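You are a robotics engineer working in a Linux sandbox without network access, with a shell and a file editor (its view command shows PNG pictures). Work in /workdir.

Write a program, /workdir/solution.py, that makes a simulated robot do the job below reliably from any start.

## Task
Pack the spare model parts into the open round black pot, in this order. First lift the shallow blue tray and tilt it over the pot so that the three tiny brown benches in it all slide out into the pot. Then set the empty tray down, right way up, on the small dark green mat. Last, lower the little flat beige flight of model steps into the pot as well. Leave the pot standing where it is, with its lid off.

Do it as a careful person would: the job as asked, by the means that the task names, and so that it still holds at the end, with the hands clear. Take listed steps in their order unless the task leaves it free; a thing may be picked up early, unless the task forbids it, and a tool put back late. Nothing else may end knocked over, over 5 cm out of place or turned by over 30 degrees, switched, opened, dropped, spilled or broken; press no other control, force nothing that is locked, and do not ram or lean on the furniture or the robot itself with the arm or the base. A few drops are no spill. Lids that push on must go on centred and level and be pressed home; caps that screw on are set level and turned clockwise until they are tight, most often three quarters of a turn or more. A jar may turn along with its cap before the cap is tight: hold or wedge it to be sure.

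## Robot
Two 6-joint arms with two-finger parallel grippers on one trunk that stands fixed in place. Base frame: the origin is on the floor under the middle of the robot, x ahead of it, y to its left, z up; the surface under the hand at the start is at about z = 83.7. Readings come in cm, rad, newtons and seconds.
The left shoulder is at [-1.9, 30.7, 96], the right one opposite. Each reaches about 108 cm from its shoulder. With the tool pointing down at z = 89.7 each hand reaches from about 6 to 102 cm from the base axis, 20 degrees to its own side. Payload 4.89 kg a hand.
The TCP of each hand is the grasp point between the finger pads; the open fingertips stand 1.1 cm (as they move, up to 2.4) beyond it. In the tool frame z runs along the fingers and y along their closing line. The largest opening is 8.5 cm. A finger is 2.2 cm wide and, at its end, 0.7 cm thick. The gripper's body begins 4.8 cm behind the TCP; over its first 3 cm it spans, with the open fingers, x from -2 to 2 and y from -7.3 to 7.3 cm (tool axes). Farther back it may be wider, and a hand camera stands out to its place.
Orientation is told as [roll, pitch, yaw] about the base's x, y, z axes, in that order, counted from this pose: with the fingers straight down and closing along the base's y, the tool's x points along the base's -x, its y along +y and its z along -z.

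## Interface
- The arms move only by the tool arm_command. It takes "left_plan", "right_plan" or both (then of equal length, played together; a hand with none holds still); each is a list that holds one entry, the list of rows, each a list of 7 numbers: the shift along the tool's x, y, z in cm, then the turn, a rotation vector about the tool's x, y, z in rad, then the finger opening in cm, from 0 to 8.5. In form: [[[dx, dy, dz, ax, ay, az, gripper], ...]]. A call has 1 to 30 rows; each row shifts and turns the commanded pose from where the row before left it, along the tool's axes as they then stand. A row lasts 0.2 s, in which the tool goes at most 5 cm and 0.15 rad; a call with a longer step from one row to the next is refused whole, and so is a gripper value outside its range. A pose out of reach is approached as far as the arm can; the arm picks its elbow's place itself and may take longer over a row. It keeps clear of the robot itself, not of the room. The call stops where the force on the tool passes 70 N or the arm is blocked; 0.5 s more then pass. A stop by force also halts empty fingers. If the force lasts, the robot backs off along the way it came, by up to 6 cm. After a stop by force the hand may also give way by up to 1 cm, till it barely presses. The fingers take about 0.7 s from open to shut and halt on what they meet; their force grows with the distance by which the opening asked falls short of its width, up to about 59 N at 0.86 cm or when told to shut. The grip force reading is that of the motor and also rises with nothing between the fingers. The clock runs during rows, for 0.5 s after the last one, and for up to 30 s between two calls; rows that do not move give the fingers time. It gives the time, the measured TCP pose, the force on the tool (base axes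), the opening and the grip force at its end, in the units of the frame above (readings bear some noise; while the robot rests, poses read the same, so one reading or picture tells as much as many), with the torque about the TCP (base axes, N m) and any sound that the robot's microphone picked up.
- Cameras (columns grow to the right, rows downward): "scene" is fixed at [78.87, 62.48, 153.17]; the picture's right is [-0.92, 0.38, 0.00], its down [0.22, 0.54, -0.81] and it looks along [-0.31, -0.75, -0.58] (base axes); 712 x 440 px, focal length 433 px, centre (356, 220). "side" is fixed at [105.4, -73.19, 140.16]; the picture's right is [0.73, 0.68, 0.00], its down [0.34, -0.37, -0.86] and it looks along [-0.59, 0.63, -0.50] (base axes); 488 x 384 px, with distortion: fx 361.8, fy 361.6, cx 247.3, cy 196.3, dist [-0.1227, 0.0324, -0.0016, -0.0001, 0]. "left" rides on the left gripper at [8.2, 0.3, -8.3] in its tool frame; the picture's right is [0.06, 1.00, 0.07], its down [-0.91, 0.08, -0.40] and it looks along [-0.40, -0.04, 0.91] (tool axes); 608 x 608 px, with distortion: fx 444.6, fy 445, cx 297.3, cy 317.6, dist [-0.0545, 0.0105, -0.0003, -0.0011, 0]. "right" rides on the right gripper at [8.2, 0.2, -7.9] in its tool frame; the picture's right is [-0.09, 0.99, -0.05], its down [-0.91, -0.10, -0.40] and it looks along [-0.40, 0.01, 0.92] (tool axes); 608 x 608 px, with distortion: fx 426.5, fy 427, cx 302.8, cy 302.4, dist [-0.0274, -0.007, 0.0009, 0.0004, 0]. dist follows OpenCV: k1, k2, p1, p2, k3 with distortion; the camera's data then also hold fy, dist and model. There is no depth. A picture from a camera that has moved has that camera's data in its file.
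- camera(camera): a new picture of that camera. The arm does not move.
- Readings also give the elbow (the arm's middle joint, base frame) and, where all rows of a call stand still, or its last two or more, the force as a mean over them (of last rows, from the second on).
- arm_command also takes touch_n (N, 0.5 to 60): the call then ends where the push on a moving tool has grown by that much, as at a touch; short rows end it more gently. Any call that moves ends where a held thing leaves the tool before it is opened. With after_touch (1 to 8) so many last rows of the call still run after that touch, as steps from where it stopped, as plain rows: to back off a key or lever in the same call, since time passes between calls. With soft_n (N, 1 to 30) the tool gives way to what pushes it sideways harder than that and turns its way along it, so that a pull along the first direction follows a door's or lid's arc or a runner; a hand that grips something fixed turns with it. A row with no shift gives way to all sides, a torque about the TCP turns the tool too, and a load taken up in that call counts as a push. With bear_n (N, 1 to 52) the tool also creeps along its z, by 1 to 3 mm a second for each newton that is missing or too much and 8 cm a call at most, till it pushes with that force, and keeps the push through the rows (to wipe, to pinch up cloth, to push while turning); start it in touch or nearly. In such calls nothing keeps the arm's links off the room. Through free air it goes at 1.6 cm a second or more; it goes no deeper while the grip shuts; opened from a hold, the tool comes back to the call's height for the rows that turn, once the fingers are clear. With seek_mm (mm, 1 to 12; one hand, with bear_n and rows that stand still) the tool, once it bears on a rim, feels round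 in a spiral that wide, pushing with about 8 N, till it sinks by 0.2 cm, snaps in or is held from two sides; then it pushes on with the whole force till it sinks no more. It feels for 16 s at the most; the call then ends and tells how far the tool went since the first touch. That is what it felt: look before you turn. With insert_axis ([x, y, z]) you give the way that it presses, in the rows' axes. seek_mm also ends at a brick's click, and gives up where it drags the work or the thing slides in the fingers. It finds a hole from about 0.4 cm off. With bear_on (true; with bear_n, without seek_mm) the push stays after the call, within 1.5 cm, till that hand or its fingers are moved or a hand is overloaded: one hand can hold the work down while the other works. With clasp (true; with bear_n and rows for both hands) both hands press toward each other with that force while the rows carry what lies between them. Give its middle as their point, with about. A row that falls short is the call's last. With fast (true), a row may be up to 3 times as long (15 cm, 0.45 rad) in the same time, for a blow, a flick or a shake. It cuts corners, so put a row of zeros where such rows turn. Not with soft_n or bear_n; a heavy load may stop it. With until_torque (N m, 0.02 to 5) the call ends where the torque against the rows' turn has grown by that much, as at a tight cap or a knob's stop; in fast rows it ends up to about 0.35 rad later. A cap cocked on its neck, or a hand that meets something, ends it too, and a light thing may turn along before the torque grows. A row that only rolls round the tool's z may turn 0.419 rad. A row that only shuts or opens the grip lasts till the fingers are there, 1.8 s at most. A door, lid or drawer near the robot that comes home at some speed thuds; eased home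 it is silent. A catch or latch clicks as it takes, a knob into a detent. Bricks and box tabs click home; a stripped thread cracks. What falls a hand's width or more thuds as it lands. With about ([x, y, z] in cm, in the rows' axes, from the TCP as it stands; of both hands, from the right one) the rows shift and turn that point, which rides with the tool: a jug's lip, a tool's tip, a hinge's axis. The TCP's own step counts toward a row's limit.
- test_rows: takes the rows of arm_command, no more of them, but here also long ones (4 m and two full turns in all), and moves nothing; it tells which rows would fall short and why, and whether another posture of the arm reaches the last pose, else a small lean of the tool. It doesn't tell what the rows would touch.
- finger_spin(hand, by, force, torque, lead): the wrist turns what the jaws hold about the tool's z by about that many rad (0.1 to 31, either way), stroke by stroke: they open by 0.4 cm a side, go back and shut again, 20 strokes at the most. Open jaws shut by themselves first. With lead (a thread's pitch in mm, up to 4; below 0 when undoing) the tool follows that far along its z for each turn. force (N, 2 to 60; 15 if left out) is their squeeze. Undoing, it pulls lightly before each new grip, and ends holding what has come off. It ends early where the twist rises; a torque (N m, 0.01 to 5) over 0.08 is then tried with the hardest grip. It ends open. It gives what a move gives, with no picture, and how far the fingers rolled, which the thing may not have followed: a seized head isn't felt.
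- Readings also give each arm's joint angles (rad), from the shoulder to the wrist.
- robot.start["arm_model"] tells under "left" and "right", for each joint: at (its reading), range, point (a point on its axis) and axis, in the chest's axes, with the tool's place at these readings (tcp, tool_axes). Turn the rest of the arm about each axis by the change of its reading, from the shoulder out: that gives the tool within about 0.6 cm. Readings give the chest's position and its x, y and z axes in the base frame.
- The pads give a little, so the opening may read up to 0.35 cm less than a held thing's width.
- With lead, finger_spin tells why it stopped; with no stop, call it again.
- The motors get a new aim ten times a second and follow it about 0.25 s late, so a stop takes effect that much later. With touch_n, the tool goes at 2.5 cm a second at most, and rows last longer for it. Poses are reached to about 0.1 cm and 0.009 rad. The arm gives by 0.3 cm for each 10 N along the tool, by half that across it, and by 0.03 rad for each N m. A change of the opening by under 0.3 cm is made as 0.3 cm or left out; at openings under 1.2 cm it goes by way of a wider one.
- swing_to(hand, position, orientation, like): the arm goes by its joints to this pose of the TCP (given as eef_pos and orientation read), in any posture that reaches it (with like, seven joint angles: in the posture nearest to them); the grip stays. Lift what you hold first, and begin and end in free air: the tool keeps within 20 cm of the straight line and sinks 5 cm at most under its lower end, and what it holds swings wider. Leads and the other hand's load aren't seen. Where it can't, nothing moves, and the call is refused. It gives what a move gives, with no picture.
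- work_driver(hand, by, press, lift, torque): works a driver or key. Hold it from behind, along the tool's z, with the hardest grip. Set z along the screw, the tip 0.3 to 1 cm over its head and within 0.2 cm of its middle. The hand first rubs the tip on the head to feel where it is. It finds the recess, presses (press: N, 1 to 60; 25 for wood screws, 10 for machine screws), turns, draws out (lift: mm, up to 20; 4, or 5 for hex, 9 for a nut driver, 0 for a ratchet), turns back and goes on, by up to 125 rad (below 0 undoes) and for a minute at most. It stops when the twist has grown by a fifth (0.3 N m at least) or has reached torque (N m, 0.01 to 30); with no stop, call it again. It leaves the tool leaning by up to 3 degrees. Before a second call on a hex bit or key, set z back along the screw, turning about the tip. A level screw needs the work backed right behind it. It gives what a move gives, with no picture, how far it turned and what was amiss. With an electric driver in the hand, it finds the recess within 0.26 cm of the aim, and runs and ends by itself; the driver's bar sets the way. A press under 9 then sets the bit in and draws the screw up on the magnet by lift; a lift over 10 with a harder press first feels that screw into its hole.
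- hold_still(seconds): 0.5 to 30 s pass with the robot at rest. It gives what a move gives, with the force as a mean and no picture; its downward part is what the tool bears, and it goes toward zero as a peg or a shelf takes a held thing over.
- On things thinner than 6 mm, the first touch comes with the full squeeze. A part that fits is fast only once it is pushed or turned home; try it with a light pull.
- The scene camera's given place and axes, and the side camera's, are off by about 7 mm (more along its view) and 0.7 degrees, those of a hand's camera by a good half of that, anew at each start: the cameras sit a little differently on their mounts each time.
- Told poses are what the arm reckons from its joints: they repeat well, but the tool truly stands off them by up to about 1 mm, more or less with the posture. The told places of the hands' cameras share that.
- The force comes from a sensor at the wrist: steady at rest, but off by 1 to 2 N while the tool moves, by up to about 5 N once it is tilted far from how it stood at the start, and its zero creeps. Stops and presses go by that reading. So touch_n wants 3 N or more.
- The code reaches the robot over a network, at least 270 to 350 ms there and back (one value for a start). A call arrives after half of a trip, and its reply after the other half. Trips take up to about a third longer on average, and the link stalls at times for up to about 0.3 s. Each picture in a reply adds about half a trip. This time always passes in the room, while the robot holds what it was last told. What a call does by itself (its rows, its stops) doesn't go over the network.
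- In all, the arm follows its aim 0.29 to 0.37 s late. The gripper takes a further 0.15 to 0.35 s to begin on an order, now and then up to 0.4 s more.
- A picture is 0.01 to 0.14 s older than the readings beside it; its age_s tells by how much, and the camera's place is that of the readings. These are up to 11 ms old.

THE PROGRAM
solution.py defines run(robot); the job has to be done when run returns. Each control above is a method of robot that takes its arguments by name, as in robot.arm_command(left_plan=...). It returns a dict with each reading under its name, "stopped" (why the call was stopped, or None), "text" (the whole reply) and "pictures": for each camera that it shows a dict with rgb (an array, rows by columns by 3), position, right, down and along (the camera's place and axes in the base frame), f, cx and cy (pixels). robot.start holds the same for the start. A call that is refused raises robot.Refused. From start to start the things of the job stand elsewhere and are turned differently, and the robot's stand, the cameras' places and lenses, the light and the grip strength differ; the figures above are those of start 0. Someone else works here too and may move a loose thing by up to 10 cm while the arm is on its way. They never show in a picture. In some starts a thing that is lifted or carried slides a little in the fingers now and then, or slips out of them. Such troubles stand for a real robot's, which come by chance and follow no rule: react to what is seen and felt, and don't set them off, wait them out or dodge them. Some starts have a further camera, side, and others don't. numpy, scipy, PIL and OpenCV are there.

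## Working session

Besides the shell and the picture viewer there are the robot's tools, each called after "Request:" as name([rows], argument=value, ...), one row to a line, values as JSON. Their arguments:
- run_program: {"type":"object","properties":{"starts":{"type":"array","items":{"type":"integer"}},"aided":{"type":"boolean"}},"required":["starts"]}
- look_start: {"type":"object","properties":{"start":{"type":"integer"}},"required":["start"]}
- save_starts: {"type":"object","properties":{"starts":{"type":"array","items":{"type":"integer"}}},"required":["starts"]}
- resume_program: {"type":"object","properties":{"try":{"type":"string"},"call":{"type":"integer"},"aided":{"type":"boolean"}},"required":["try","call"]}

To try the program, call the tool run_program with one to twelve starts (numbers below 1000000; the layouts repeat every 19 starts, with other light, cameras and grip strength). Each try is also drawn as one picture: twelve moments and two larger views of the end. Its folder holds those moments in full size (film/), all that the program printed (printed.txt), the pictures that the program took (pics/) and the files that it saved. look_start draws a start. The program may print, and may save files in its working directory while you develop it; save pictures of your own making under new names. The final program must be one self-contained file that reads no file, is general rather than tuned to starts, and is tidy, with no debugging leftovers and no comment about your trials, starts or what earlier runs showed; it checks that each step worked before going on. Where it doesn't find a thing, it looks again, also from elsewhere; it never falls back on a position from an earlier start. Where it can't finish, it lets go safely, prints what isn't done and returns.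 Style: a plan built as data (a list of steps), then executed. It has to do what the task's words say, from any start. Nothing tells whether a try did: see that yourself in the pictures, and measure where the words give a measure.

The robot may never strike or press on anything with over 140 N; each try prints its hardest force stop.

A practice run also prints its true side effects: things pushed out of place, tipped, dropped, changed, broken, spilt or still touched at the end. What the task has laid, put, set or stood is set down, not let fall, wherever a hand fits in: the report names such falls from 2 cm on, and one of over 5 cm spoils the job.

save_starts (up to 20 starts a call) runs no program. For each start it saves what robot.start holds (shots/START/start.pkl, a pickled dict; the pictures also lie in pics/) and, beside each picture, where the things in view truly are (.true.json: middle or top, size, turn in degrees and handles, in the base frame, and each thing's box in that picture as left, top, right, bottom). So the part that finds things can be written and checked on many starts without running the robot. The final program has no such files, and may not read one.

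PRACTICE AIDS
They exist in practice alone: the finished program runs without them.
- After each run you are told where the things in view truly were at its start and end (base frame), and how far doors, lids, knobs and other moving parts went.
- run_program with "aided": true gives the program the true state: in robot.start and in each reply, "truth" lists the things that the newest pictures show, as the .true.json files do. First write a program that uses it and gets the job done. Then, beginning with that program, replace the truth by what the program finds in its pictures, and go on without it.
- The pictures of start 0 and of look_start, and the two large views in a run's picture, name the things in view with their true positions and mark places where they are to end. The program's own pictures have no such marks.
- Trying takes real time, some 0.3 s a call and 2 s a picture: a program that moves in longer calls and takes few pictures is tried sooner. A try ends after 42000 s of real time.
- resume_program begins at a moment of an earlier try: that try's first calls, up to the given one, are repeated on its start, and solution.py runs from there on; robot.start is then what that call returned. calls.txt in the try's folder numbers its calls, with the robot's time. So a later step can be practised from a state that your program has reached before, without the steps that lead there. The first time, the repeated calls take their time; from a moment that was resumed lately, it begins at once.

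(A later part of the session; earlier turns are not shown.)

View /workdir/runs/039_start86/film.png

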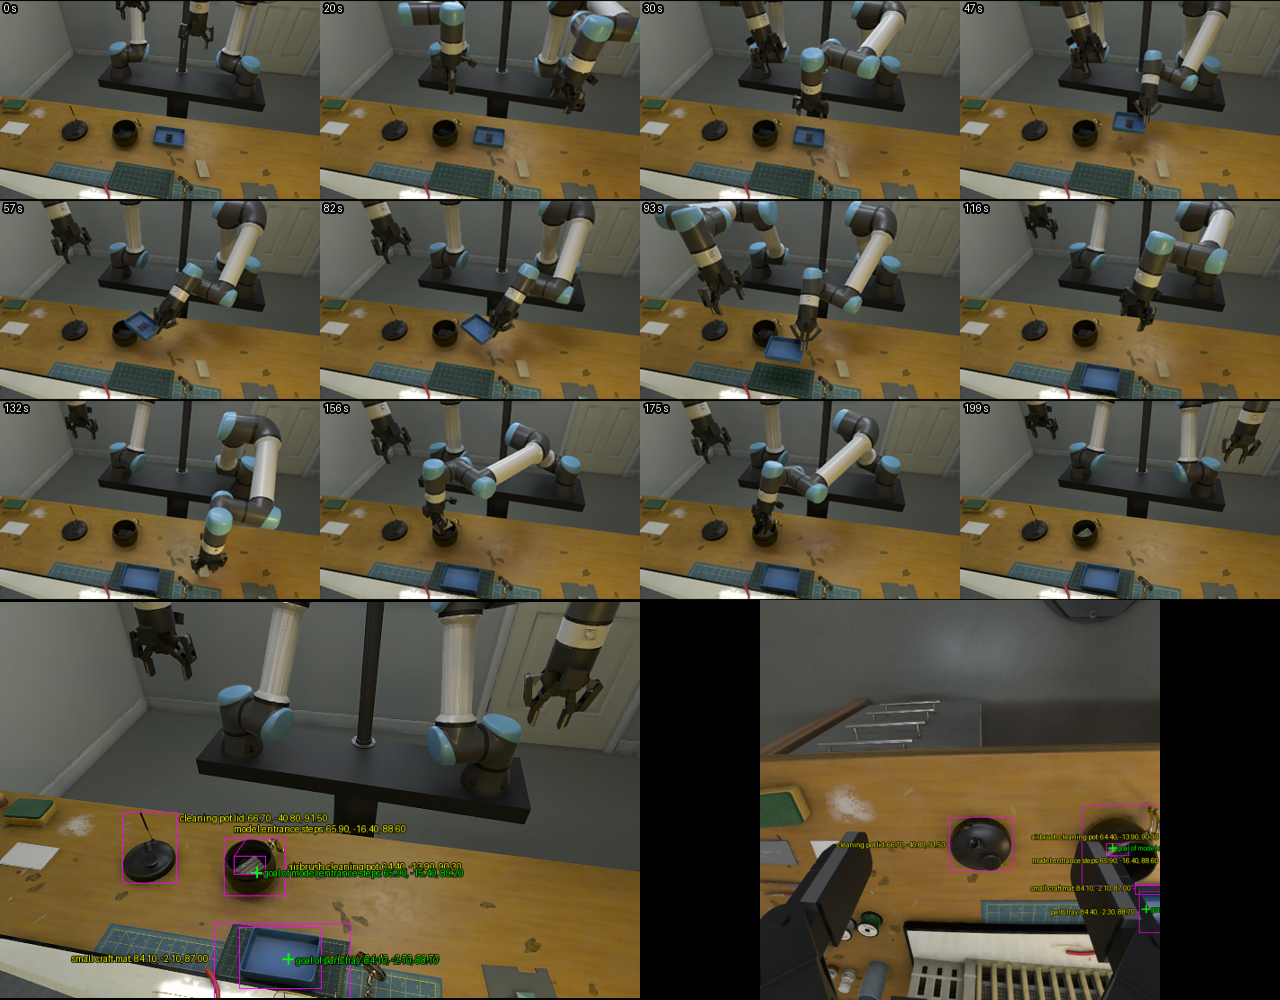

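Request:
run_program(starts=[87,88,89,90,91,92,93,94,95,96,97,98])

```text
start 87: the program ran to its end; ended at 194 s after 108 calls; force stops 0; side effects: none; picture: runs/040_start87/film.png
truly, at the start (base frame, cm): parts tray middle [65.8, -6.4, 76.4], turned -93.0 degrees; airbrush cleaning pot middle [69.8, -24.5, 78.4], turned -101.0 degrees; model waiting bench middle [64.5, -6.3, 76.2], turned -93.0 degrees; model waiting bench middle [67.1, -6.5, 76.2], turned -93.0 degrees; model waiting bench middle [65.8, -6.4, 76.2], turned -93.0 degrees; small craft mat middle [84.9, -14.0, 75.6], turned -93.0 degrees; model entrance steps middle [64.7, 26.7, 75.8], turned 134.0 degrees
truly, at the end (base frame, cm): parts tray middle [84.7, -14.2, 76.8], turned -92.0 degrees; airbrush cleaning pot middle [69.9, -24.5, 78.4], turned -101.0 degrees; model waiting bench middle [73.8, -24.2, 75.9], turned -70.0 degrees; model waiting bench middle [69.1, -26.5, 75.9], turned -9.0 degrees; model waiting bench middle [71.4, -23.8, 75.9], turned 88.0 degrees; small craft mat middle [84.9, -14.0, 75.5], turned -93.0 degrees; model entrance steps middle [71.7, -24.4, 77.0], turned 143.0 degrees; cleaning pot lid middle [66.3, -45.5, 79.4], turned -93.0 degrees
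truly, parts that move: clip arm turns from -60 (shut) to 60 (open) degrees: -0 at the start, -0 to -0 on the way, -0 at the end; crocodile clip turns from 0 (shut) to 26 (open) degrees: -0.1 at the start, -0.1 to -0.1 on the way, -0.1 at the end; clip wing nut turns from -180 (shut) to 90 (open) degrees: -0 at the start, -0 to -0 on the way, -0 at the end; magnifier turns from -5 (shut) to 95 (open) degrees: -0.1 at the start, -0.2 to -0.1 on the way, -0.2 at the end; pliers handle turns from 0 (shut) to 50 (open) degrees: 34 at the start, 34 to 34 on the way, 34 at the end; magnifier wing nut turns from -180 (shut) to 90 (open) degrees: 0 at the start, 0 to 0 on the way, 0 at the end; spare clamp pin turns from -50 (shut) to 50 (open) degrees: -0 at the start, -0 to -0 on the way, -0 at the end; spare-clamp wing nut turns from -180 (shut) to 90 (open) degrees: 0 at the start, 0 to 0 on the way, 0 at the end
done

start 88: the program ran to its end; ended at 223 s after 115 calls; force stops 0; side effects: none; picture: runs/040_start88/film.png
truly, at the start (base frame, cm): parts tray middle [57.0, -6.6, 84.9], turned -94.0 degrees; airbrush cleaning pot middle [55.8, -25.2, 87.1], turned 61.0 degrees; model waiting bench middle [55.5, -6.5, 84.6], turned -94.0 degrees; model waiting bench middle [58.5, -6.7, 84.6], turned -94.0 degrees; model waiting bench middle [57.0, -6.6, 84.6], turned -94.0 degrees; small craft mat middle [78.5, -15.6, 83.9], turned -94.0 degrees; model entrance steps middle [66.1, 8.9, 84.2], turned 35.0 degrees; cleaning pot lid middle [57.0, -51.0, 88.3], turned -94.0 degrees
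truly, at the end (base frame, cm): parts tray middle [78.1, -15.6, 85.3], turned -93.0 degrees; airbrush cleaning pot middle [55.8, -25.2, 87.1], turned 61.0 degrees; model waiting bench middle [51.7, -22.5, 84.4], turned -90.0 degrees; model waiting bench middle [52.7, -26.3, 84.4], turned 157.0 degrees; model waiting bench middle [51.9, -24.4, 84.3], turned 11.0 degrees; small craft mat middle [78.5, -15.6, 83.9], turned -94.0 degrees; model entrance steps middle [55.0, -23.6, 85.1], turned -55.0 degrees; cleaning pot lid middle [57.0, -51.0, 88.3], turned -94.0 degrees
truly, parts that move: clip arm turns from -60 (shut) to 60 (open) degrees: -0 at the start, -0 to -0 on the way, -0 at the end; crocodile clip turns from 0 (shut) to 26 (open) degrees: -0.1 at the start, -0.1 to -0.1 on the way, -0.1 at the end; clip wing nut turns from -180 (shut) to 90 (open) degrees: 0 at the start, 0 to 0 on the way, 0 at the end; pliers handle turns from 0 (shut) to 50 (open) degrees: 34 at the start, 34 to 34 on the way, 34 at the end; magnifier turns from -5 (shut) to 95 (open) degrees: -0.2 at the start, -0.2 to -0.2 on the way, -0.2 at the end; spare-clamp wing nut turns from -180 (shut) to 90 (open) degrees: 0 at the start, 0 to 0 on the way, 0 at the end; magnifier wing nut turns from -180 (shut) to 90 (open) degrees: 0 at the start, 0 to 0 on the way, 0 at the end; spare clamp pin turns from -50 (shut) to 50 (open) degrees: -0 at the start, -0 to -0 on the way, -0 at the end
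done

start 89: the program ran to its end; ended at 208 s after 111 calls; force stops 0; side effects: none; picture: runs/040_start89/film.png
truly, at the start (base frame, cm): parts tray middle [63.1, -5.0, 84.1], turned -91.0 degrees; airbrush cleaning pot middle [63.9, -24.4, 86.2], turned 83.0 degrees; model waiting bench middle [61.7, -4.9, 83.7], turned -91.0 degrees; model waiting bench middle [64.6, -5.0, 83.7], turned -91.0 degrees; model waiting bench middle [63.1, -5.0, 83.7], turned -91.0 degrees; small craft mat middle [84.8, -13.0, 83.1], turned -91.0 degrees; model entrance steps middle [53.3, 20.8, 83.4], turned 46.0 degrees
truly, at the end (base frame, cm): parts tray middle [84.4, -12.9, 84.5], turned -91.0 degrees; airbrush cleaning pot middle [64.0, -24.4, 86.2], turned 82.0 degrees; model waiting bench middle [65.9, -25.2, 83.5], turned 73.0 degrees; model waiting bench middle [61.4, -23.8, 83.5], turned 117.0 degrees; model waiting bench middle [63.2, -22.1, 83.4], turned -57.0 degrees; small craft mat middle [84.8, -13.0, 83.0], turned -91.0 degrees; model entrance steps middle [61.8, -24.3, 84.5], turned 9.0 degrees; cleaning pot lid middle [64.9, -48.9, 87.4], turned -91.0 degrees
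truly, parts that move: magnifier turns from -5 (shut) to 95 (open) degrees: -0.1 at the start, -0.2 to -0.1 on the way, -0.2 at the end; spare-clamp wing nut turns from -180 (shut) to 90 (open) degrees: 0 at the start, 0 to 0 on the way, 0 at the end; spare clamp pin turns from -50 (shut) to 50 (open) degrees: -0 at the start, -0 to -0 on the way, -0 at the end; magnifier wing nut turns from -180 (shut) to 90 (open) degrees: 0 at the start, 0 to 0 on the way, 0 at the end; clip arm turns from -60 (shut) to 60 (open) degrees: -0 at the start, -0 to -0 on the way, -0 at the end; crocodile clip turns from 0 (shut) to 26 (open) degrees: -0.1 at the start, -0.1 to -0.1 on the way, -0.1 at the end; stand cross bar turns from -60 (shut) to 60 (open) degrees: 0 at the start, 0 to 0 on the way, 0 at the end; clip wing nut turns from -180 (shut) to 90 (open) degrees: 0 at the start, 0 to 0 on the way, 0 at the end
done

start 90: the program ran to its end; ended at 203 s after 107 calls; force stops 0; side effects: none; picture: runs/040_start90/film.png
truly, at the start (base frame, cm): parts tray middle [60.5, 0.5, 82.2], turned -87.0 degrees; airbrush cleaning pot middle [63.8, -26.0, 84.4], turned -72.0 degrees; model waiting bench middle [59.0, 0.5, 81.9], turned -87.0 degrees; model waiting bench middle [61.9, 0.6, 81.9], turned -87.0 degrees; model waiting bench middle [60.5, 0.5, 81.9], turned -87.0 degrees; small craft mat middle [82.4, -5.9, 81.2], turned -87.0 degrees; model entrance steps middle [62.5, 13.8, 81.5], turned 130.0 degrees
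truly, at the end (base frame, cm): parts tray middle [82.5, -5.9, 82.6], turned -87.0 degrees; airbrush cleaning pot middle [64.0, -26.0, 84.4], turned -72.0 degrees; model waiting bench middle [68.7, -23.0, 81.6], turned 122.0 degrees; model waiting bench middle [63.8, -21.7, 81.7], turned -151.0 degrees; model waiting bench middle [68.9, -24.8, 81.6], turned -41.0 degrees; small craft mat middle [82.4, -5.9, 81.2], turned -87.0 degrees; model entrance steps middle [65.9, -26.0, 82.0], turned 141.0 degrees; cleaning pot lid middle [65.2, -42.8, 85.6], turned -87.0 degrees
truly, parts that move: magnifier turns from -5 (shut) to 95 (open) degrees: -0.3 at the start, -0.3 to -0.3 on the way, -0.3 at the end; magnifier wing nut turns from -180 (shut) to 90 (open) degrees: 0 at the start, 0 to 0 on the way, 0 at the end; spare-clamp wing nut turns from -180 (shut) to 90 (open) degrees: 0 at the start, 0 to 0 on the way, 0 at the end; spare clamp pin turns from -50 (shut) to 50 (open) degrees: -0 at the start, -0 to -0 on the way, -0 at the end; stand cross bar turns from -60 (shut) to 60 (open) degrees: 0 at the start, 0 to 0 on the way, 0 at the end; bar wing nut turns from -180 (shut) to 90 (open) degrees: 0 at the start, 0 to 0 on the way, 0 at the end; clip arm turns from -60 (shut) to 60 (open) degrees: -0 at the start, -0 to -0 on the way, -0 at the end; crocodile clip turns from 0 (shut) to 26 (open) degrees: -0 at the start, -0 to -0 on the way, -0 at the end
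done

start 91: the program ran to its end; ended at 205 s after 107 calls; force stops 0; side effects: none; picture: runs/040_start91/film.png
truly, at the start (base frame, cm): parts tray middle [62.1, 4.3, 84.8], turned -86.0 degrees; airbrush cleaning pot middle [59.0, -22.4, 87.1], turned -72.0 degrees; model waiting bench middle [60.6, 4.2, 84.5], turned -86.0 degrees; model waiting bench middle [63.6, 4.4, 84.5], turned -86.0 degrees; model waiting bench middle [62.1, 4.3, 84.5], turned -86.0 degrees; small craft mat middle [84.8, -1.6, 83.8], turned -86.0 degrees; model entrance steps middle [58.8, 49.9, 84.1], turned 128.0 degrees
truly, at the end (base frame, cm): parts tray middle [85.2, -1.6, 85.2], turned -85.0 degrees; airbrush cleaning pot middle [59.2, -22.7, 87.1], turned -72.0 degrees; model waiting bench middle [58.9, -22.3, 84.3], turned -130.0 degrees; small craft mat middle [84.8, -1.6, 83.8], turned -86.0 degrees; model entrance steps middle [60.6, -21.5, 85.4], turned 139.0 degrees; cleaning pot lid middle [68.3, -40.0, 88.2], turned -86.0 degrees
truly, parts that move: magnifier turns from -5 (shut) to 95 (open) degrees: -0.2 at the start, -0.3 to -0.2 on the way, -0.3 at the end; magnifier wing nut turns from -180 (shut) to 90 (open) degrees: 0 at the start, 0 to 0 on the way, 0 at the end; spare-clamp wing nut turns from -180 (shut) to 90 (open) degrees: 0 at the start, 0 to 0 on the way, 0 at the end; spare clamp pin turns from -50 (shut) to 50 (open) degrees: -0 at the start, -0 to -0 on the way, -0 at the end; stand cross bar turns from -60 (shut) to 60 (open) degrees: 0 at the start, 0 to 0 on the way, 0 at the end; clip wing nut turns from -180 (shut) to 90 (open) degrees: 0 at the start, 0 to 0 on the way, 0 at the end; clip arm turns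 from -60 (shut) to 60 (open) degrees: -0 at the start, -0 to -0 on the way, -0 at the end; crocodile clip turns from 0 (shut) to 26 (open) degrees: -0 at the start, -0 to -0 on the way, -0 at the end
done

start 92: the program ran to its end; ended at 190 s after 109 calls; force stops 0; side effects: none; picture: runs/040_start92/film.png
truly, at the start (base frame, cm): parts tray middle [62.9, -2.9, 77.9], turned -94.0 degrees; airbrush cleaning pot middle [53.6, -27.5, 79.9], turned 13.0 degrees; model waiting bench middle [61.6, -2.8, 77.6], turned -94.0 degrees; model waiting bench middle [64.3, -3.0, 77.6], turned -94.0 degrees; model waiting bench middle [62.9, -2.9, 77.6], turned -94.0 degrees; small craft mat middle [82.4, -11.2, 77.0], turned -94.0 degrees; model entrance steps middle [73.9, 3.1, 77.2], turned -17.0 degrees; cleaning pot lid middle [62.6, -43.2, 81.0], turned -94.0 degrees
truly, at the end (base frame, cm): parts tray middle [82.1, -11.3, 78.3], turned -94.0 degrees; airbrush cleaning pot middle [53.6, -27.5, 79.9], turned 13.0 degrees; model waiting bench middle [55.0, -27.9, 77.3], turned 134.0 degrees; model waiting bench middle [50.3, -26.1, 77.3], turned 9.0 degrees; model waiting bench middle [52.2, -24.1, 77.7], turned -20.0 degrees; small craft mat middle [82.4, -11.2, 77.0], turned -94.0 degrees; model entrance steps middle [52.8, -25.7, 78.5], turned -45.0 degrees; cleaning pot lid middle [62.6, -43.2, 81.0], turned -94.0 degrees
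truly, parts that move: magnifier turns from -5 (shut) to 95 (open) degrees: -0.1 at the start, -0.1 to -0.1 on the way, -0.1 at the end; spare-clamp wing nut turns from -180 (shut) to 90 (open) degrees: 0 at the start, 0 to 0 on the way, 0 at the end; spare clamp pin turns from -50 (shut) to 50 (open) degrees: -0 at the start, -0 to -0 on the way, -0 at the end; pliers handle turns from 0 (shut) to 50 (open) degrees: 34 at the start, 34 to 34 on the way, 34 at the end; magnifier wing nut turns from -180 (shut) to 90 (open) degrees: 0 at the start, 0 to 0 on the way, 0 at the end; clip arm turns from -60 (shut) to 60 (open) degrees: -0 at the start, -0 to -0 on the way, -0 at the end; stand cross bar turns from -60 (shut) to 60 (open) degrees: 0 at the start, 0 to 0 on the way, 0 at the end; clip wing nut turns from -180 (shut) to 90 (open) degrees: 0 at the start, 0 to 0 on the way, 0 at the end
done

start 93: the program ran to its end; ended at 305 s after 171 calls; force stops 0; side effects: model entrance steps was let fall 5 cm into its place; picture: runs/040_start93/film.png
truly, at the start (base frame, cm): parts tray middle [59.1, 4.6, 78.8], turned -88.0 degrees; airbrush cleaning pot middle [63.5, -16.6, 80.7], turned 128.0 degrees; model waiting bench middle [57.8, 4.5, 78.5], turned -88.0 degrees; model waiting bench middle [60.4, 4.6, 78.5], turned -88.0 degrees; model waiting bench middle [59.1, 4.6, 78.5], turned -88.0 degrees; small craft mat middle [78.9, -1.4, 77.9], turned -88.0 degrees; model entrance steps middle [59.2, 32.3, 78.1], turned 101.0 degrees; cleaning pot lid middle [63.1, -34.8, 81.8], turned -88.0 degrees
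truly, at the end (base frame, cm): parts tray middle [78.8, -1.3, 79.1], turned -88.0 degrees; airbrush cleaning pot middle [63.5, -16.6, 80.7], turned 128.0 degrees; model waiting bench middle [64.5, -18.6, 78.3], turned 111.0 degrees; model waiting bench middle [61.7, -17.8, 78.3], turned -138.0 degrees; model waiting bench middle [60.4, -15.9, 78.3], turned 88.0 degrees; small craft mat middle [78.9, -1.4, 77.9], turned -88.0 degrees; model entrance steps middle [65.1, -1.4, 77.9], turned -136.0 degrees; cleaning pot lid middle [63.1, -34.8, 81.8], turned -88.0 degrees
truly, parts that move: magnifier turns from -5 (shut) to 95 (open) degrees: -0.2 at the start, -0.3 to -0.2 on the way, -0.3 at the end; magnifier wing nut turns from -180 (shut) to 90 (open) degrees: 0 at the start, 0 to 0 on the way, 0 at the end; clip arm turns from -60 (shut) to 60 (open) degrees: -0 at the start, -0 to -0 on the way, -0 at the end; spare-clamp wing nut turns from -180 (shut) to 90 (open) degrees: 0 at the start, 0 to 0 on the way, 0 at the end; crocodile clip turns from 0 (shut) to 26 (open) degrees: -0.1 at the start, -0.1 to -0.1 on the way, -0.1 at the end; stand cross bar turns from -60 (shut) to 60 (open) degrees: 0 at the start, 0 to 0 on the way, 0 at the end; clip wing nut turns from -180 (shut) to 90 (open) degrees: 0 at the start, 0 to 0 on the way, 0 at the end; bar wing nut turns from -180 (shut) to 90 (open) degrees: 0 at the start, 0 to 0 on the way, 0 at the end
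lift the tray: it slipped out of the fingers
lift the steps: it slipped out of the fingers
lower the steps into the pot: it slipped out of the fingers
lower the steps into the pot: it slipped out of the fingers
check the result: the steps are not to be seen in the pot
lift the steps: the steps are out of reach
lift the steps: the steps are out of reach
lift the steps: the steps are out of reach
lift the steps: the steps are out of reach
lift the steps: the steps are out of reach
lift the steps: the steps are out of reach
lift the steps: the steps are out of reach
lift the steps: the steps are out of reach
lift the steps: the steps are out of reach
lift the steps: the steps are out of reach
lift the steps: the steps are out of reach
not done: lift the steps; lower the steps into the pot; check the result

start 94: the program ran to its end; ended at 220 s after 124 calls; force stops 0; side effects: none; picture: runs/040_start94/film.png
truly, at the start (base frame, cm): parts tray middle [63.8, -4.2, 80.3], turned -89.0 degrees; airbrush cleaning pot middle [64.8, -20.8, 82.3], turned 47.0 degrees; model waiting bench middle [62.4, -4.2, 80.0], turned -89.0 degrees; model waiting bench middle [65.1, -4.1, 80.0], turned -89.0 degrees; model waiting bench middle [63.8, -4.2, 80.0], turned -89.0 degrees; small craft mat middle [83.8, -10.9, 79.4], turned -89.0 degrees; model entrance steps middle [70.9, 8.0, 79.7], turned 104.0 degrees; cleaning pot lid middle [66.6, -44.3, 83.4], turned -89.0 degrees
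truly, at the end (base frame, cm): parts tray middle [83.9, -10.9, 80.7], turned -90.0 degrees; airbrush cleaning pot middle [64.9, -20.8, 82.3], turned 46.0 degrees; model waiting bench middle [66.7, -20.6, 79.7], turned -124.0 degrees; model waiting bench middle [62.8, -20.1, 79.9], turned 112.0 degrees; model waiting bench middle [64.3, -21.7, 79.8], turned 5.0 degrees; small craft mat middle [83.8, -10.9, 79.4], turned -89.0 degrees; model entrance steps middle [63.1, -18.9, 80.7], turned 140.0 degrees; cleaning pot lid middle [66.6, -44.3, 83.4], turned -89.0 degrees
truly, parts that move: magnifier turns from -5 (shut) to 95 (open) degrees: -0.2 at the start, -0.4 to -0.2 on the way, -0.4 at the end; spare-clamp wing nut turns from -180 (shut) to 90 (open) degrees: 0 at the start, 0 to 0 on the way, 0 at the end; spare clamp pin turns from -50 (shut) to 50 (open) degrees: -0 at the start, -0 to -0 on the way, -0 at the end; magnifier wing nut turns from -180 (shut) to 90 (open) degrees: 0 at the start, 0 to 0 on the way, 0 at the end; pliers handle turns from 0 (shut) to 50 (open) degrees: 34 at the start, 34 to 34 on the way, 34 at the end; stand cross bar turns from -60 (shut) to 60 (open) degrees: 0 at the start, 0 to 0 on the way, 0 at the end; clip wing nut turns from -180 (shut) to 90 (open) degrees: 0 at the start, 0 to 0 on the way, 0 at the end; clip arm turns from -60 (shut) to 60 (open) degrees: -0 at the start, -0 to -0 on the way, -0 at the end
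lower the steps into the pot: it slipped out of the fingers
done

start 95: the program ran to its end; ended at 205 s after 111 calls; force stops 0; side effects: none; picture: runs/040_start95/film.png
truly, at the start (base frame, cm): parts tray middle [59.6, -10.3, 85.0], turned -96.0 degrees; airbrush cleaning pot middle [57.3, -31.3, 87.1], turned -55.0 degrees; model waiting bench middle [58.2, -10.2, 84.7], turned -96.0 degrees; model waiting bench middle [61.1, -10.5, 84.7], turned -96.0 degrees; model waiting bench middle [59.6, -10.3, 84.7], turned -96.0 degrees; small craft mat middle [80.2, -19.9, 84.0], turned -96.0 degrees; model entrance steps middle [60.0, 21.0, 84.3], turned -137.0 degrees; cleaning pot lid middle [57.8, -53.5, 88.3], turned -96.0 degrees
truly, at the end (base frame, cm): parts tray middle [79.7, -19.9, 85.4], turned -96.0 degrees; airbrush cleaning pot middle [57.4, -31.3, 87.1], turned -55.0 degrees; model waiting bench middle [60.3, -33.3, 84.3], turned -23.0 degrees; model waiting bench middle [58.1, -30.1, 84.5], turned -51.0 degrees; model waiting bench middle [55.5, -29.3, 84.3], turned -79.0 degrees; small craft mat middle [80.2, -19.9, 84.0], turned -96.0 degrees; model entrance steps middle [59.1, -29.5, 85.2], turned 134.0 degrees; cleaning pot lid middle [57.8, -53.5, 88.3], turned -96.0 degrees
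truly, parts that move: clip arm turns from -60 (shut) to 60 (open) degrees: -0 at the start, -0 to -0 on the way, -0 at the end; crocodile clip turns from 0 (shut) to 26 (open) degrees: -0.1 at the start, -0.1 to -0.1 on the way, -0.1 at the end; clip wing nut turns from -180 (shut) to 90 (open) degrees: 0 at the start, 0 to 0 on the way, 0 at the end; magnifier turns from -5 (shut) to 95 (open) degrees: -0.2 at the start, -0.3 to -0.2 on the way, -0.3 at the end; magnifier wing nut turns from -180 (shut) to 90 (open) degrees: 0 at the start, 0 to 0 on the way, 0 at the end; pliers handle turns from 0 (shut) to 50 (open) degrees: 34 at the start, 34 to 34 on the way, 34 at the end; spare clamp pin turns from -50 (shut) to 50 (open) degrees: -0 at the start, -0 to -0 on the way, -0 at the end; spare-clamp wing nut turns from -180 (shut) to 90 (open) degrees: 0 at the start, 0 to 0 on the way, 0 at the end
done

start 96: the program ran to its end; ended at 207 s after 107 calls; force stops 0; side effects: none; picture: runs/040_start96/film.png
truly, at the start (base frame, cm): parts tray middle [62.6, 7.5, 77.2], turned -84.0 degrees; airbrush cleaning pot middle [58.8, -13.4, 79.3], turned 90.0 degrees; model waiting bench middle [61.2, 7.3, 76.9], turned -84.0 degrees; model waiting bench middle [63.9, 7.6, 76.9], turned -84.0 degrees; model waiting bench middle [62.6, 7.5, 76.9], turned -84.0 degrees; small craft mat middle [83.5, 2.7, 76.3], turned -84.0 degrees; model entrance steps middle [55.3, 35.1, 76.6], turned 175.0 degrees; cleaning pot lid middle [69.5, -32.8, 80.3], turned -84.0 degrees; magnifier middle [83.3, 18.0, 81.4], turned to -0.3 degrees (shut -5.0, open 95.0); magnifier wing nut middle [88.8, 18.2, 84.3], turned to -0.0 degrees (shut -180.0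, open 90.0); spare clamp pin middle [88.2, 26.7, 81.0], turned to -0.0 degrees (shut -50.0, open 50.0); spare-clamp wing nut middle [89.2, 26.8, 82.1], turned to 0.0 degrees (shut -180.0, open 90.0)
truly, at the end (base frame, cm): parts tray middle [83.3, 2.8, 77.6], turned -84.0 degrees; airbrush cleaning pot middle [58.9, -13.5, 79.3], turned 91.0 degrees; model waiting bench middle [57.9, -17.0, 76.7], turned 36.0 degrees; model waiting bench middle [56.5, -12.0, 76.6], turned 37.0 degrees; model waiting bench middle [57.7, -9.8, 76.7], turned 169.0 degrees; small craft mat middle [83.5, 2.7, 76.3], turned -84.0 degrees; model entrance steps middle [56.9, -13.1, 77.6], turned 144.0 degrees
truly, parts that move: magnifier turns from -5 (shut) to 95 (open) degrees: -0.3 at the start, -0.4 to -0.3 on the way, -0.4 at the end; magnifier wing nut turns from -180 (shut) to 90 (open) degrees: -0 at the start, -0 to -0 on the way, -0 at the end; spare clamp pin turns from -50 (shut) to 50 (open) degrees: -0 at the start, -0 to -0 on the way, -0 at the end; spare-clamp wing nut turns from -180 (shut) to 90 (open) degrees: 0 at the start, 0 to 0 on the way, 0 at the end; clip wing nut turns from -180 (shut) to 90 (open) degrees: 0 at the start, 0 to 0 on the way, 0 at the end; clip arm turns from -60 (shut) to 60 (open) degrees: -0 at the start, -0 to -0 on the way, -0 at the end; stand cross bar turns from -60 (shut) to 60 (open) degrees: 0 at the start, 0 to 0 on the way, 0 at the end; crocodile clip turns from 0 (shut) to 26 (open) degrees: -0 at the start, -0 to -0 on the way, -0 at the end
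done

start 97: the program ran to its end; ended at 227 s after 117 calls; force stops 0; side effects: none; picture: runs/040_start97/film.png
truly, at the start (base frame, cm): parts tray middle [58.2, -0.6, 76.6], turned -88.0 degrees; airbrush cleaning pot middle [52.0, -27.1, 78.5], turned 82.0 degrees; model waiting bench middle [56.9, -0.7, 76.3], turned -88.0 degrees; model waiting bench middle [59.6, -0.6, 76.3], turned -88.0 degrees; model waiting bench middle [58.3, -0.6, 76.3], turned -88.0 degrees; small craft mat middle [77.8, -6.8, 75.7], turned -88.0 degrees; model entrance steps middle [49.3, 35.3, 75.9], turned 67.0 degrees; cleaning pot lid middle [61.8, -39.6, 79.5], turned -88.0 degrees
truly, at the end (base frame, cm): parts tray middle [77.5, -6.9, 76.9], turned -88.0 degrees; airbrush cleaning pot middle [52.1, -27.0, 78.5], turned 82.0 degrees; model waiting bench middle [47.6, -29.0, 76.1], turned 143.0 degrees; model waiting bench middle [48.4, -23.7, 76.1], turned 34.0 degrees; model waiting bench middle [52.3, -29.5, 76.0], turned 43.0 degrees; small craft mat middle [77.8, -6.8, 75.7], turned -88.0 degrees; model entrance steps middle [50.1, -26.0, 76.3], turned 20.0 degrees; cleaning pot lid middle [61.8, -39.6, 79.5], turned -88.0 degrees
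truly, parts that move: magnifier turns from -5 (shut) to 95 (open) degrees: -0.2 at the start, -0.3 to -0.2 on the way, -0.3 at the end; magnifier wing nut turns from -180 (shut) to 90 (open) degrees: 0 at the start, 0 to 0 on the way, 0 at the end; spare-clamp wing nut turns from -180 (shut) to 90 (open) degrees: 0 at the start, 0 to 0 on the way, 0 at the end; spare clamp pin turns from -50 (shut) to 50 (open) degrees: -0 at the start, -0 to -0 on the way, -0 at the end; stand cross bar turns from -60 (shut) to 60 (open) degrees: 0 at the start, 0 to 0 on the way, 0 at the end; clip arm turns from -60 (shut) to 60 (open) degrees: -0 at the start, -0 to -0 on the way, -0 at the end; clip wing nut turns from -180 (shut) to 90 (open) degrees: 0 at the start, 0 to 0 on the way, 0 at the end; bar wing nut turns from -180 (shut) to 90 (open) degrees: 0 at the start, 0 to 0 on the way, 0 at the end
done

start 98: the program ran to its end; ended at 210 s after 110 calls; force stops 0; side effects: none; picture: runs/040_start98/film.png
truly, at the start (base frame, cm): parts tray middle [60.0, 5.2, 85.5], turned -86.0 degrees; airbrush cleaning pot middle [56.7, -11.5, 87.8], turned -72.0 degrees; model waiting bench middle [58.5, 5.1, 85.2], turned -86.0 degrees; model waiting bench middle [61.5, 5.3, 85.2], turned -86.0 degrees; model waiting bench middle [60.0, 5.2, 85.2], turned -86.0 degrees; small craft mat middle [82.8, -0.7, 84.5], turned -86.0 degrees; model entrance steps middle [60.6, 17.4, 84.8], turned -84.0 degrees
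truly, at the end (base frame, cm): parts tray middle [82.7, -1.1, 85.9], turned -85.0 degrees; airbrush cleaning pot middle [56.6, -11.7, 87.8], turned -72.0 degrees; model waiting bench middle [56.3, -8.5, 85.0], turned 93.0 degrees; model waiting bench middle [55.4, -12.1, 85.2], turned -88.0 degrees; model waiting bench middle [60.3, -12.1, 85.0], turned -153.0 degrees; small craft mat middle [82.8, -0.7, 84.5], turned -86.0 degrees; model entrance steps middle [58.4, -10.7, 86.2], turned -36.0 degrees; cleaning pot lid middle [66.3, -39.4, 89.0], turned -86.0 degrees
truly, parts that move: magnifier turns from -5 (shut) to 95 (open) degrees: -0.2 at the start, -0.3 to -0.2 on the way, -0.3 at the end; clip arm turns from -60 (shut) to 60 (open) degrees: -0 at the start, -0 to -0 on the way, -0 at the end; stand cross bar turns from -60 (shut) to 60 (open) degrees: 0 at the start, 0 to 0 on the way, 0 at the end; spare-clamp wing nut turns from -180 (shut) to 90 (open) degrees: 0 at the start, 0 to 0 on the way, 0 at the end; spare clamp pin turns from -50 (shut) to 50 (open) degrees: -0 at the start, -0 to -0 on the way, -0 at the end; crocodile clip turns from 0 (shut) to 26 (open) degrees: -0.1 at the start, -0.1 to -0.1 on the way, -0.1 at the end; magnifier wing nut turns from -180 (shut) to 90 (open) degrees: 0 at the start, 0 to 0 on the way, 0 at the end; clip wing nut turns from -180 (shut) to 90 (open) degrees: 0 at the start, 0 to 0 on the way, 0 at the end
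done
```

```bash
cd /workdir && cp -r src src_v5 && cp solution.py dev/final_v5.py && ls runs/040_start93 runs/040_start93/pics | tail -40; tail -50 runs/040_start93/calls.txt | cut -c1-200; ls runs/040_start91/pics | tail -22
```

```text
112_left.json
112_left.png
113_right.json
113_right.png
117_left.json
117_left.png
120_left.json
120_left.png
127_left.json
127_left.png
130_left.json
130_left.png
131_right.json
131_right.png
134_left.json
134_left.png
137_left.json
137_left.png
140_left.json
140_left.png
147_left.json
147_left.png
149_left.json
149_left.png
150_right.json
150_right.png
154_left.json
154_left.png
157_left.json
157_left.png
159_left.json
159_left.png
164_right.json
164_right.png
165_left.json
165_left.png
173_right.json
173_right.png
176_right.json
176_right.png
122 223.4 s camera
123 225.0 s arm_command
124 228.0 s arm_command
125 228.4 s camera
126 230.0 s arm_command
127 232.1 s arm_command
128 232.5 s camera
129 234.3 s arm_command
130 234.8 s camera
131 238.8 s arm_command
132 239.2 s test_rows
133 243.1 s arm_command
134 243.5 s camera
135 244.1 s camera
136 247.8 s arm_command
137 249.6 s arm_command
138 251.3 s arm_command
139 256.8 s arm_command
140 257.1 s test_rows
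141 261.0 s arm_command
142 261.4 s camera
143 262.0 s test_rows
144 265.1 s arm_command
145 265.4 s camera
146 267.1 s arm_command
147 268.4 s arm_command
148 269.9 s arm_command
149 271.1 s arm_command
150 272.5 s arm_command
151 273.8 s arm_command
152 275.2 s arm_command
153 276.5 s arm_command
154 278.0 s arm_command
155 279.3 s arm_command
156 280.8 s arm_command
157 282.1 s arm_command
158 283.5 s arm_command
159 284.7 s arm_command
160 286.3 s arm_command
161 287.5 s arm_command
162 289.1 s arm_command
163 290.3 s arm_command
164 291.8 s arm_command
165 293.1 s arm_command
166 294.7 s arm_command
167 296.0 s arm_command
168 297.5 s arm_command
169 298.8 s arm_command
170 301.1 s arm_command
171 304.9 s arm_command
094_left.json
094_left.png
095_right.json
095_right.png
099_left.json
099_left.png
102_left.json
102_left.png
105_left.json
105_left.png
110_right.json
110_right.png
111_left.json
111_left.png
114_right.json
114_right.png
115_left.json
115_left.png
127_right.json
127_right.png
130_right.json
130_right.png
```

View /workdir/runs/040_start93/film.png

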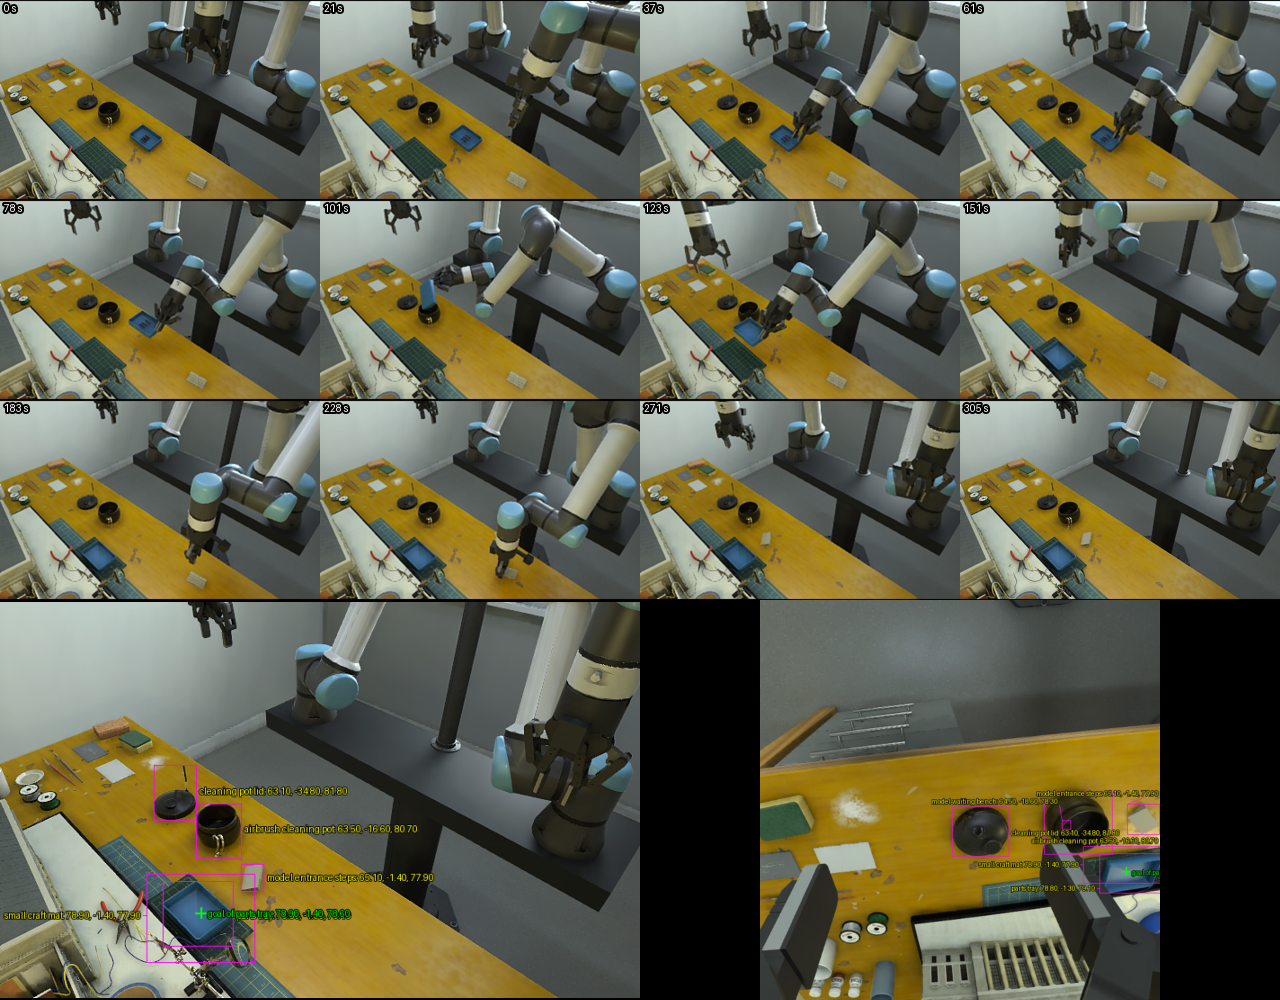

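```bash
cd /workdir && python3 - <<'E'
from PIL import Image
fs=['runs/040_start93/pics/173_right.png','runs/040_start93/pics/176_right.png','runs/040_start91/pics/127_right.png']
import glob
l=sorted(glob.glob('runs/040_start91/pics/*.png')); print([x.split('/')[-1] for x in l])
fs.append('runs/040_start91/pics/115_left.png')
W=Image.new('RGB',(1216,1216))
for i,f in enumerate(fs):
    W.paste(Image.open(f).convert('RGB').resize((608,608)),((i%2)*608,(i//2)*608))
W.save('dev/m.png')
E
cat dev/x_fault.py | head -80; cat dev/build.py
```

```text
['000_left.png', '000_right.png', '000_scene.png', '000_side.png', '002_left.png', '003_right.png', '006_left.png', '007_right.png', '009_left.png', '010_right.png', '013_left.png', '014_right.png', '019_right.png', '022_left.png', '025_left.png', '026_right.png', '034_right.png', '035_left.png', '038_right.png', '039_left.png', '043_right.png', '044_left.png', '050_right.png', '051_left.png', '062_right.png', '063_left.png', '068_right.png', '069_left.png', '076_right.png', '080_left.png', '085_left.png', '088_left.png', '092_left.png', '094_left.png', '095_right.png', '099_left.png', '102_left.png', '105_left.png', '110_right.png', '111_left.png', '114_right.png', '115_left.png', '127_right.png', '130_right.png']

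_KEYS = {(57.3, 1.7): 'steps_tangent', (54.9, -1.3): 'steps_in', (54.8, -8.2): 'tray_at_pot', (61.2, 4.3): 'tray_at_mat', (57., -6.6): 'pot_lost', (62.6, 7.5): 'steps_diag'}
_F = {}
def _fault(job, name):
    if 'name' not in _F: _F['name'] = _KEYS[min(_KEYS, key=lambda k: flat_distance(k, job.free_place))]
    if _F['name'] == name:
        _F['name'] = None; print('INJECT', name); return True
def _drop(job):
    job.rig.grip(job.hand, job.rig.gap(job.hand) + 2.0, rows=4); raise Slipped('injected')
_near = Job.bring_steps_near
def _near2(job):
    for name, hd, extra in (('steps_tangent', 0, 0), ('steps_diag', 30, 1.3)):
        if _fault(job, name):
            pot, st, rig, h = job.things[POT], job.things[STEPS], job.rig, job.hand
            d = pot.size[0] / 2 + st.size[1] / 2 + extra
            place = Pose(pot.pose.p + [0, d + 5, 0], turn(UP, hd - tool_heading(job.grip.inverse())))
            job.carry(place @ job.grip.inverse()); job.set_down(place)
            rig.grip(h, 0.0); a = Pose(pot.pose.p + [0, d + 11, 2.65], tool_axes(90 + hd - 180))
            job.scene.travel(h, a); rig.move(h, [a.shifted(np.array([0, -11 + (st.size[1] / 2 + 1.15) / np.cos(np.radians(hd)), 0]))], stride=.5)
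            rig.move(h, [rig.pose(h).shifted(np.array([0, 3, 0])), a.raised(12)])
            raise Setback('injected')
    _near(job)
Job.bring_steps_near = _near2
_aim = Job.aim_steps
def _aim2(job):
    r = _aim(job)
    if _fault(job, 'steps_in'): _drop(job)
    return r
Job.aim_steps = _aim2
_aimp = Job.aim_pour
def _aimp2(job, first):
    r = _aimp(job, first)
    if _fault(job, 'tray_at_pot'): _drop(job)
    if first and _fault(job, 'pot_lost'):
        del job.things[POT]; raise Setback('injected')
    return r
Job.aim_pour = _aimp2
_sd = Job.set_down
def _sd2(job, place):
    if job.load is TRAY and _fault(job, 'tray_at_mat'): _drop(job)
    _sd(job, place)
Job.set_down = _sd2
import glob,sys
src=''.join(open(f).read() for f in sorted(glob.glob('/workdir/src/*.py')))
if 'final' not in sys.argv:
    src+=open('/workdir/dev/tail.py').read()
    for f in sys.argv[1:]: src+=open(f).read()
open('/workdir/solution.py','w').write(src)
compile(src,'solution.py','exec'); print(len(src.split('\n')),'lines')
```

View /workdir/dev/m.png

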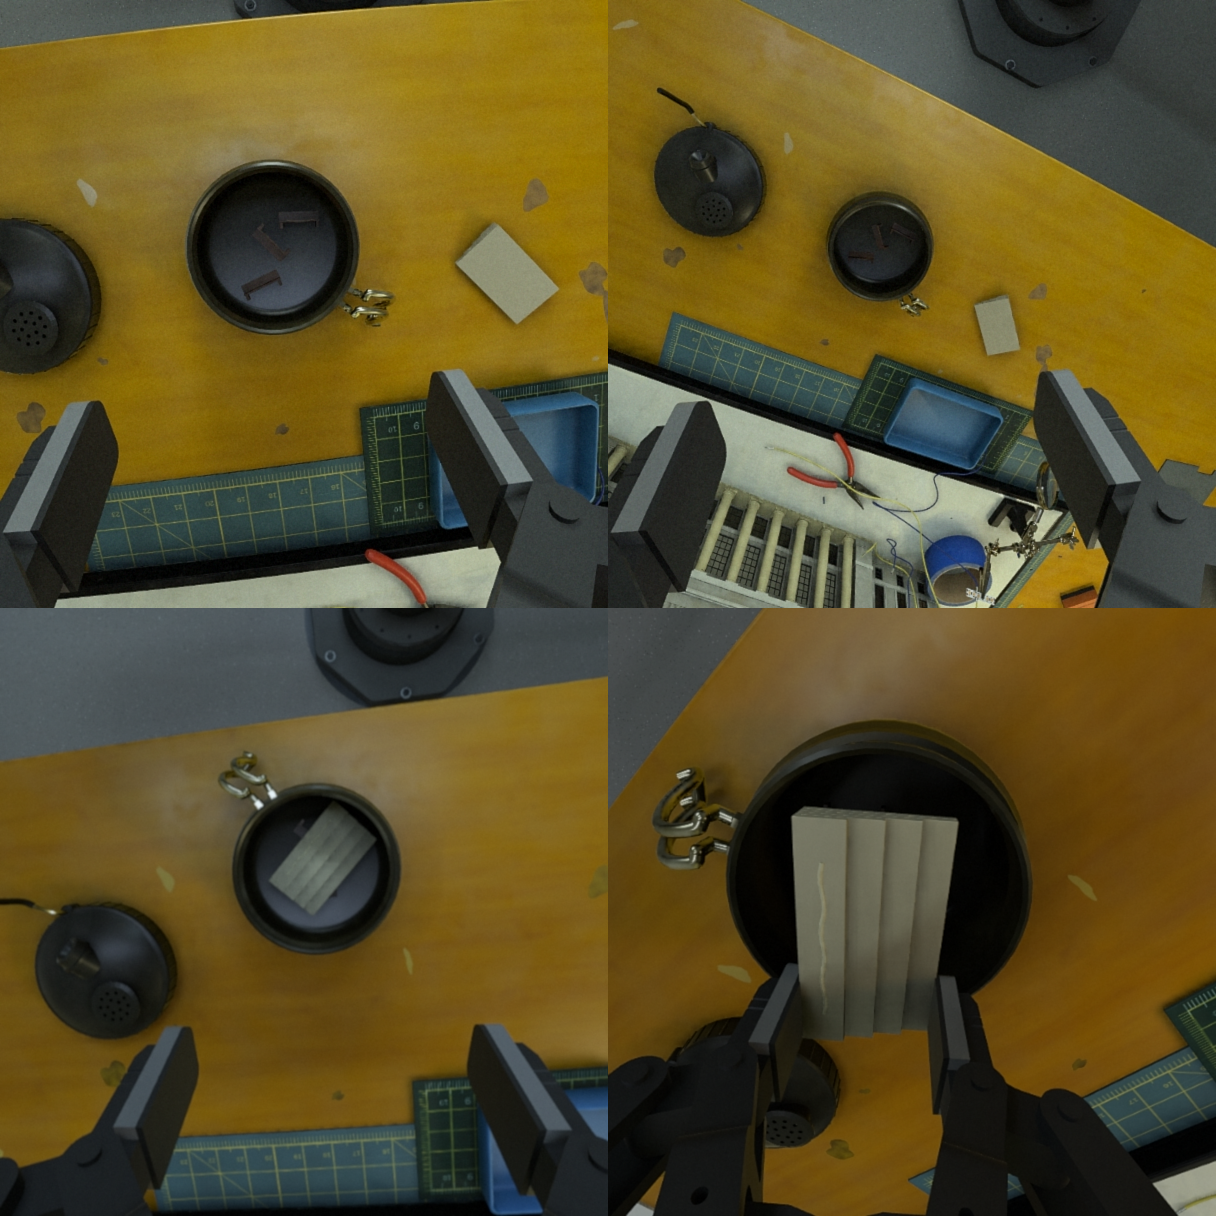

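```bash
cd /workdir && diff -r src src_v5 && echo same; python3 - <<'E'
from PIL import Image
import numpy as np
fs=['runs/040_start91/pics/080_left.png','runs/040_start91/pics/085_left.png','runs/040_start91/pics/088_left.png','runs/040_start91/pics/062_right.png']
W=Image.new('RGB',(1216,1216))
for i,f in enumerate(fs):
    a=np.asarray(Image.open(f).convert('RGB').resize((608,608)))/255.
    W.paste(Image.fromarray((a**0.6*255).astype('uint8')),((i%2)*608,(i//2)*608))
W.save('dev/m.png')
E
```

```text
same
```

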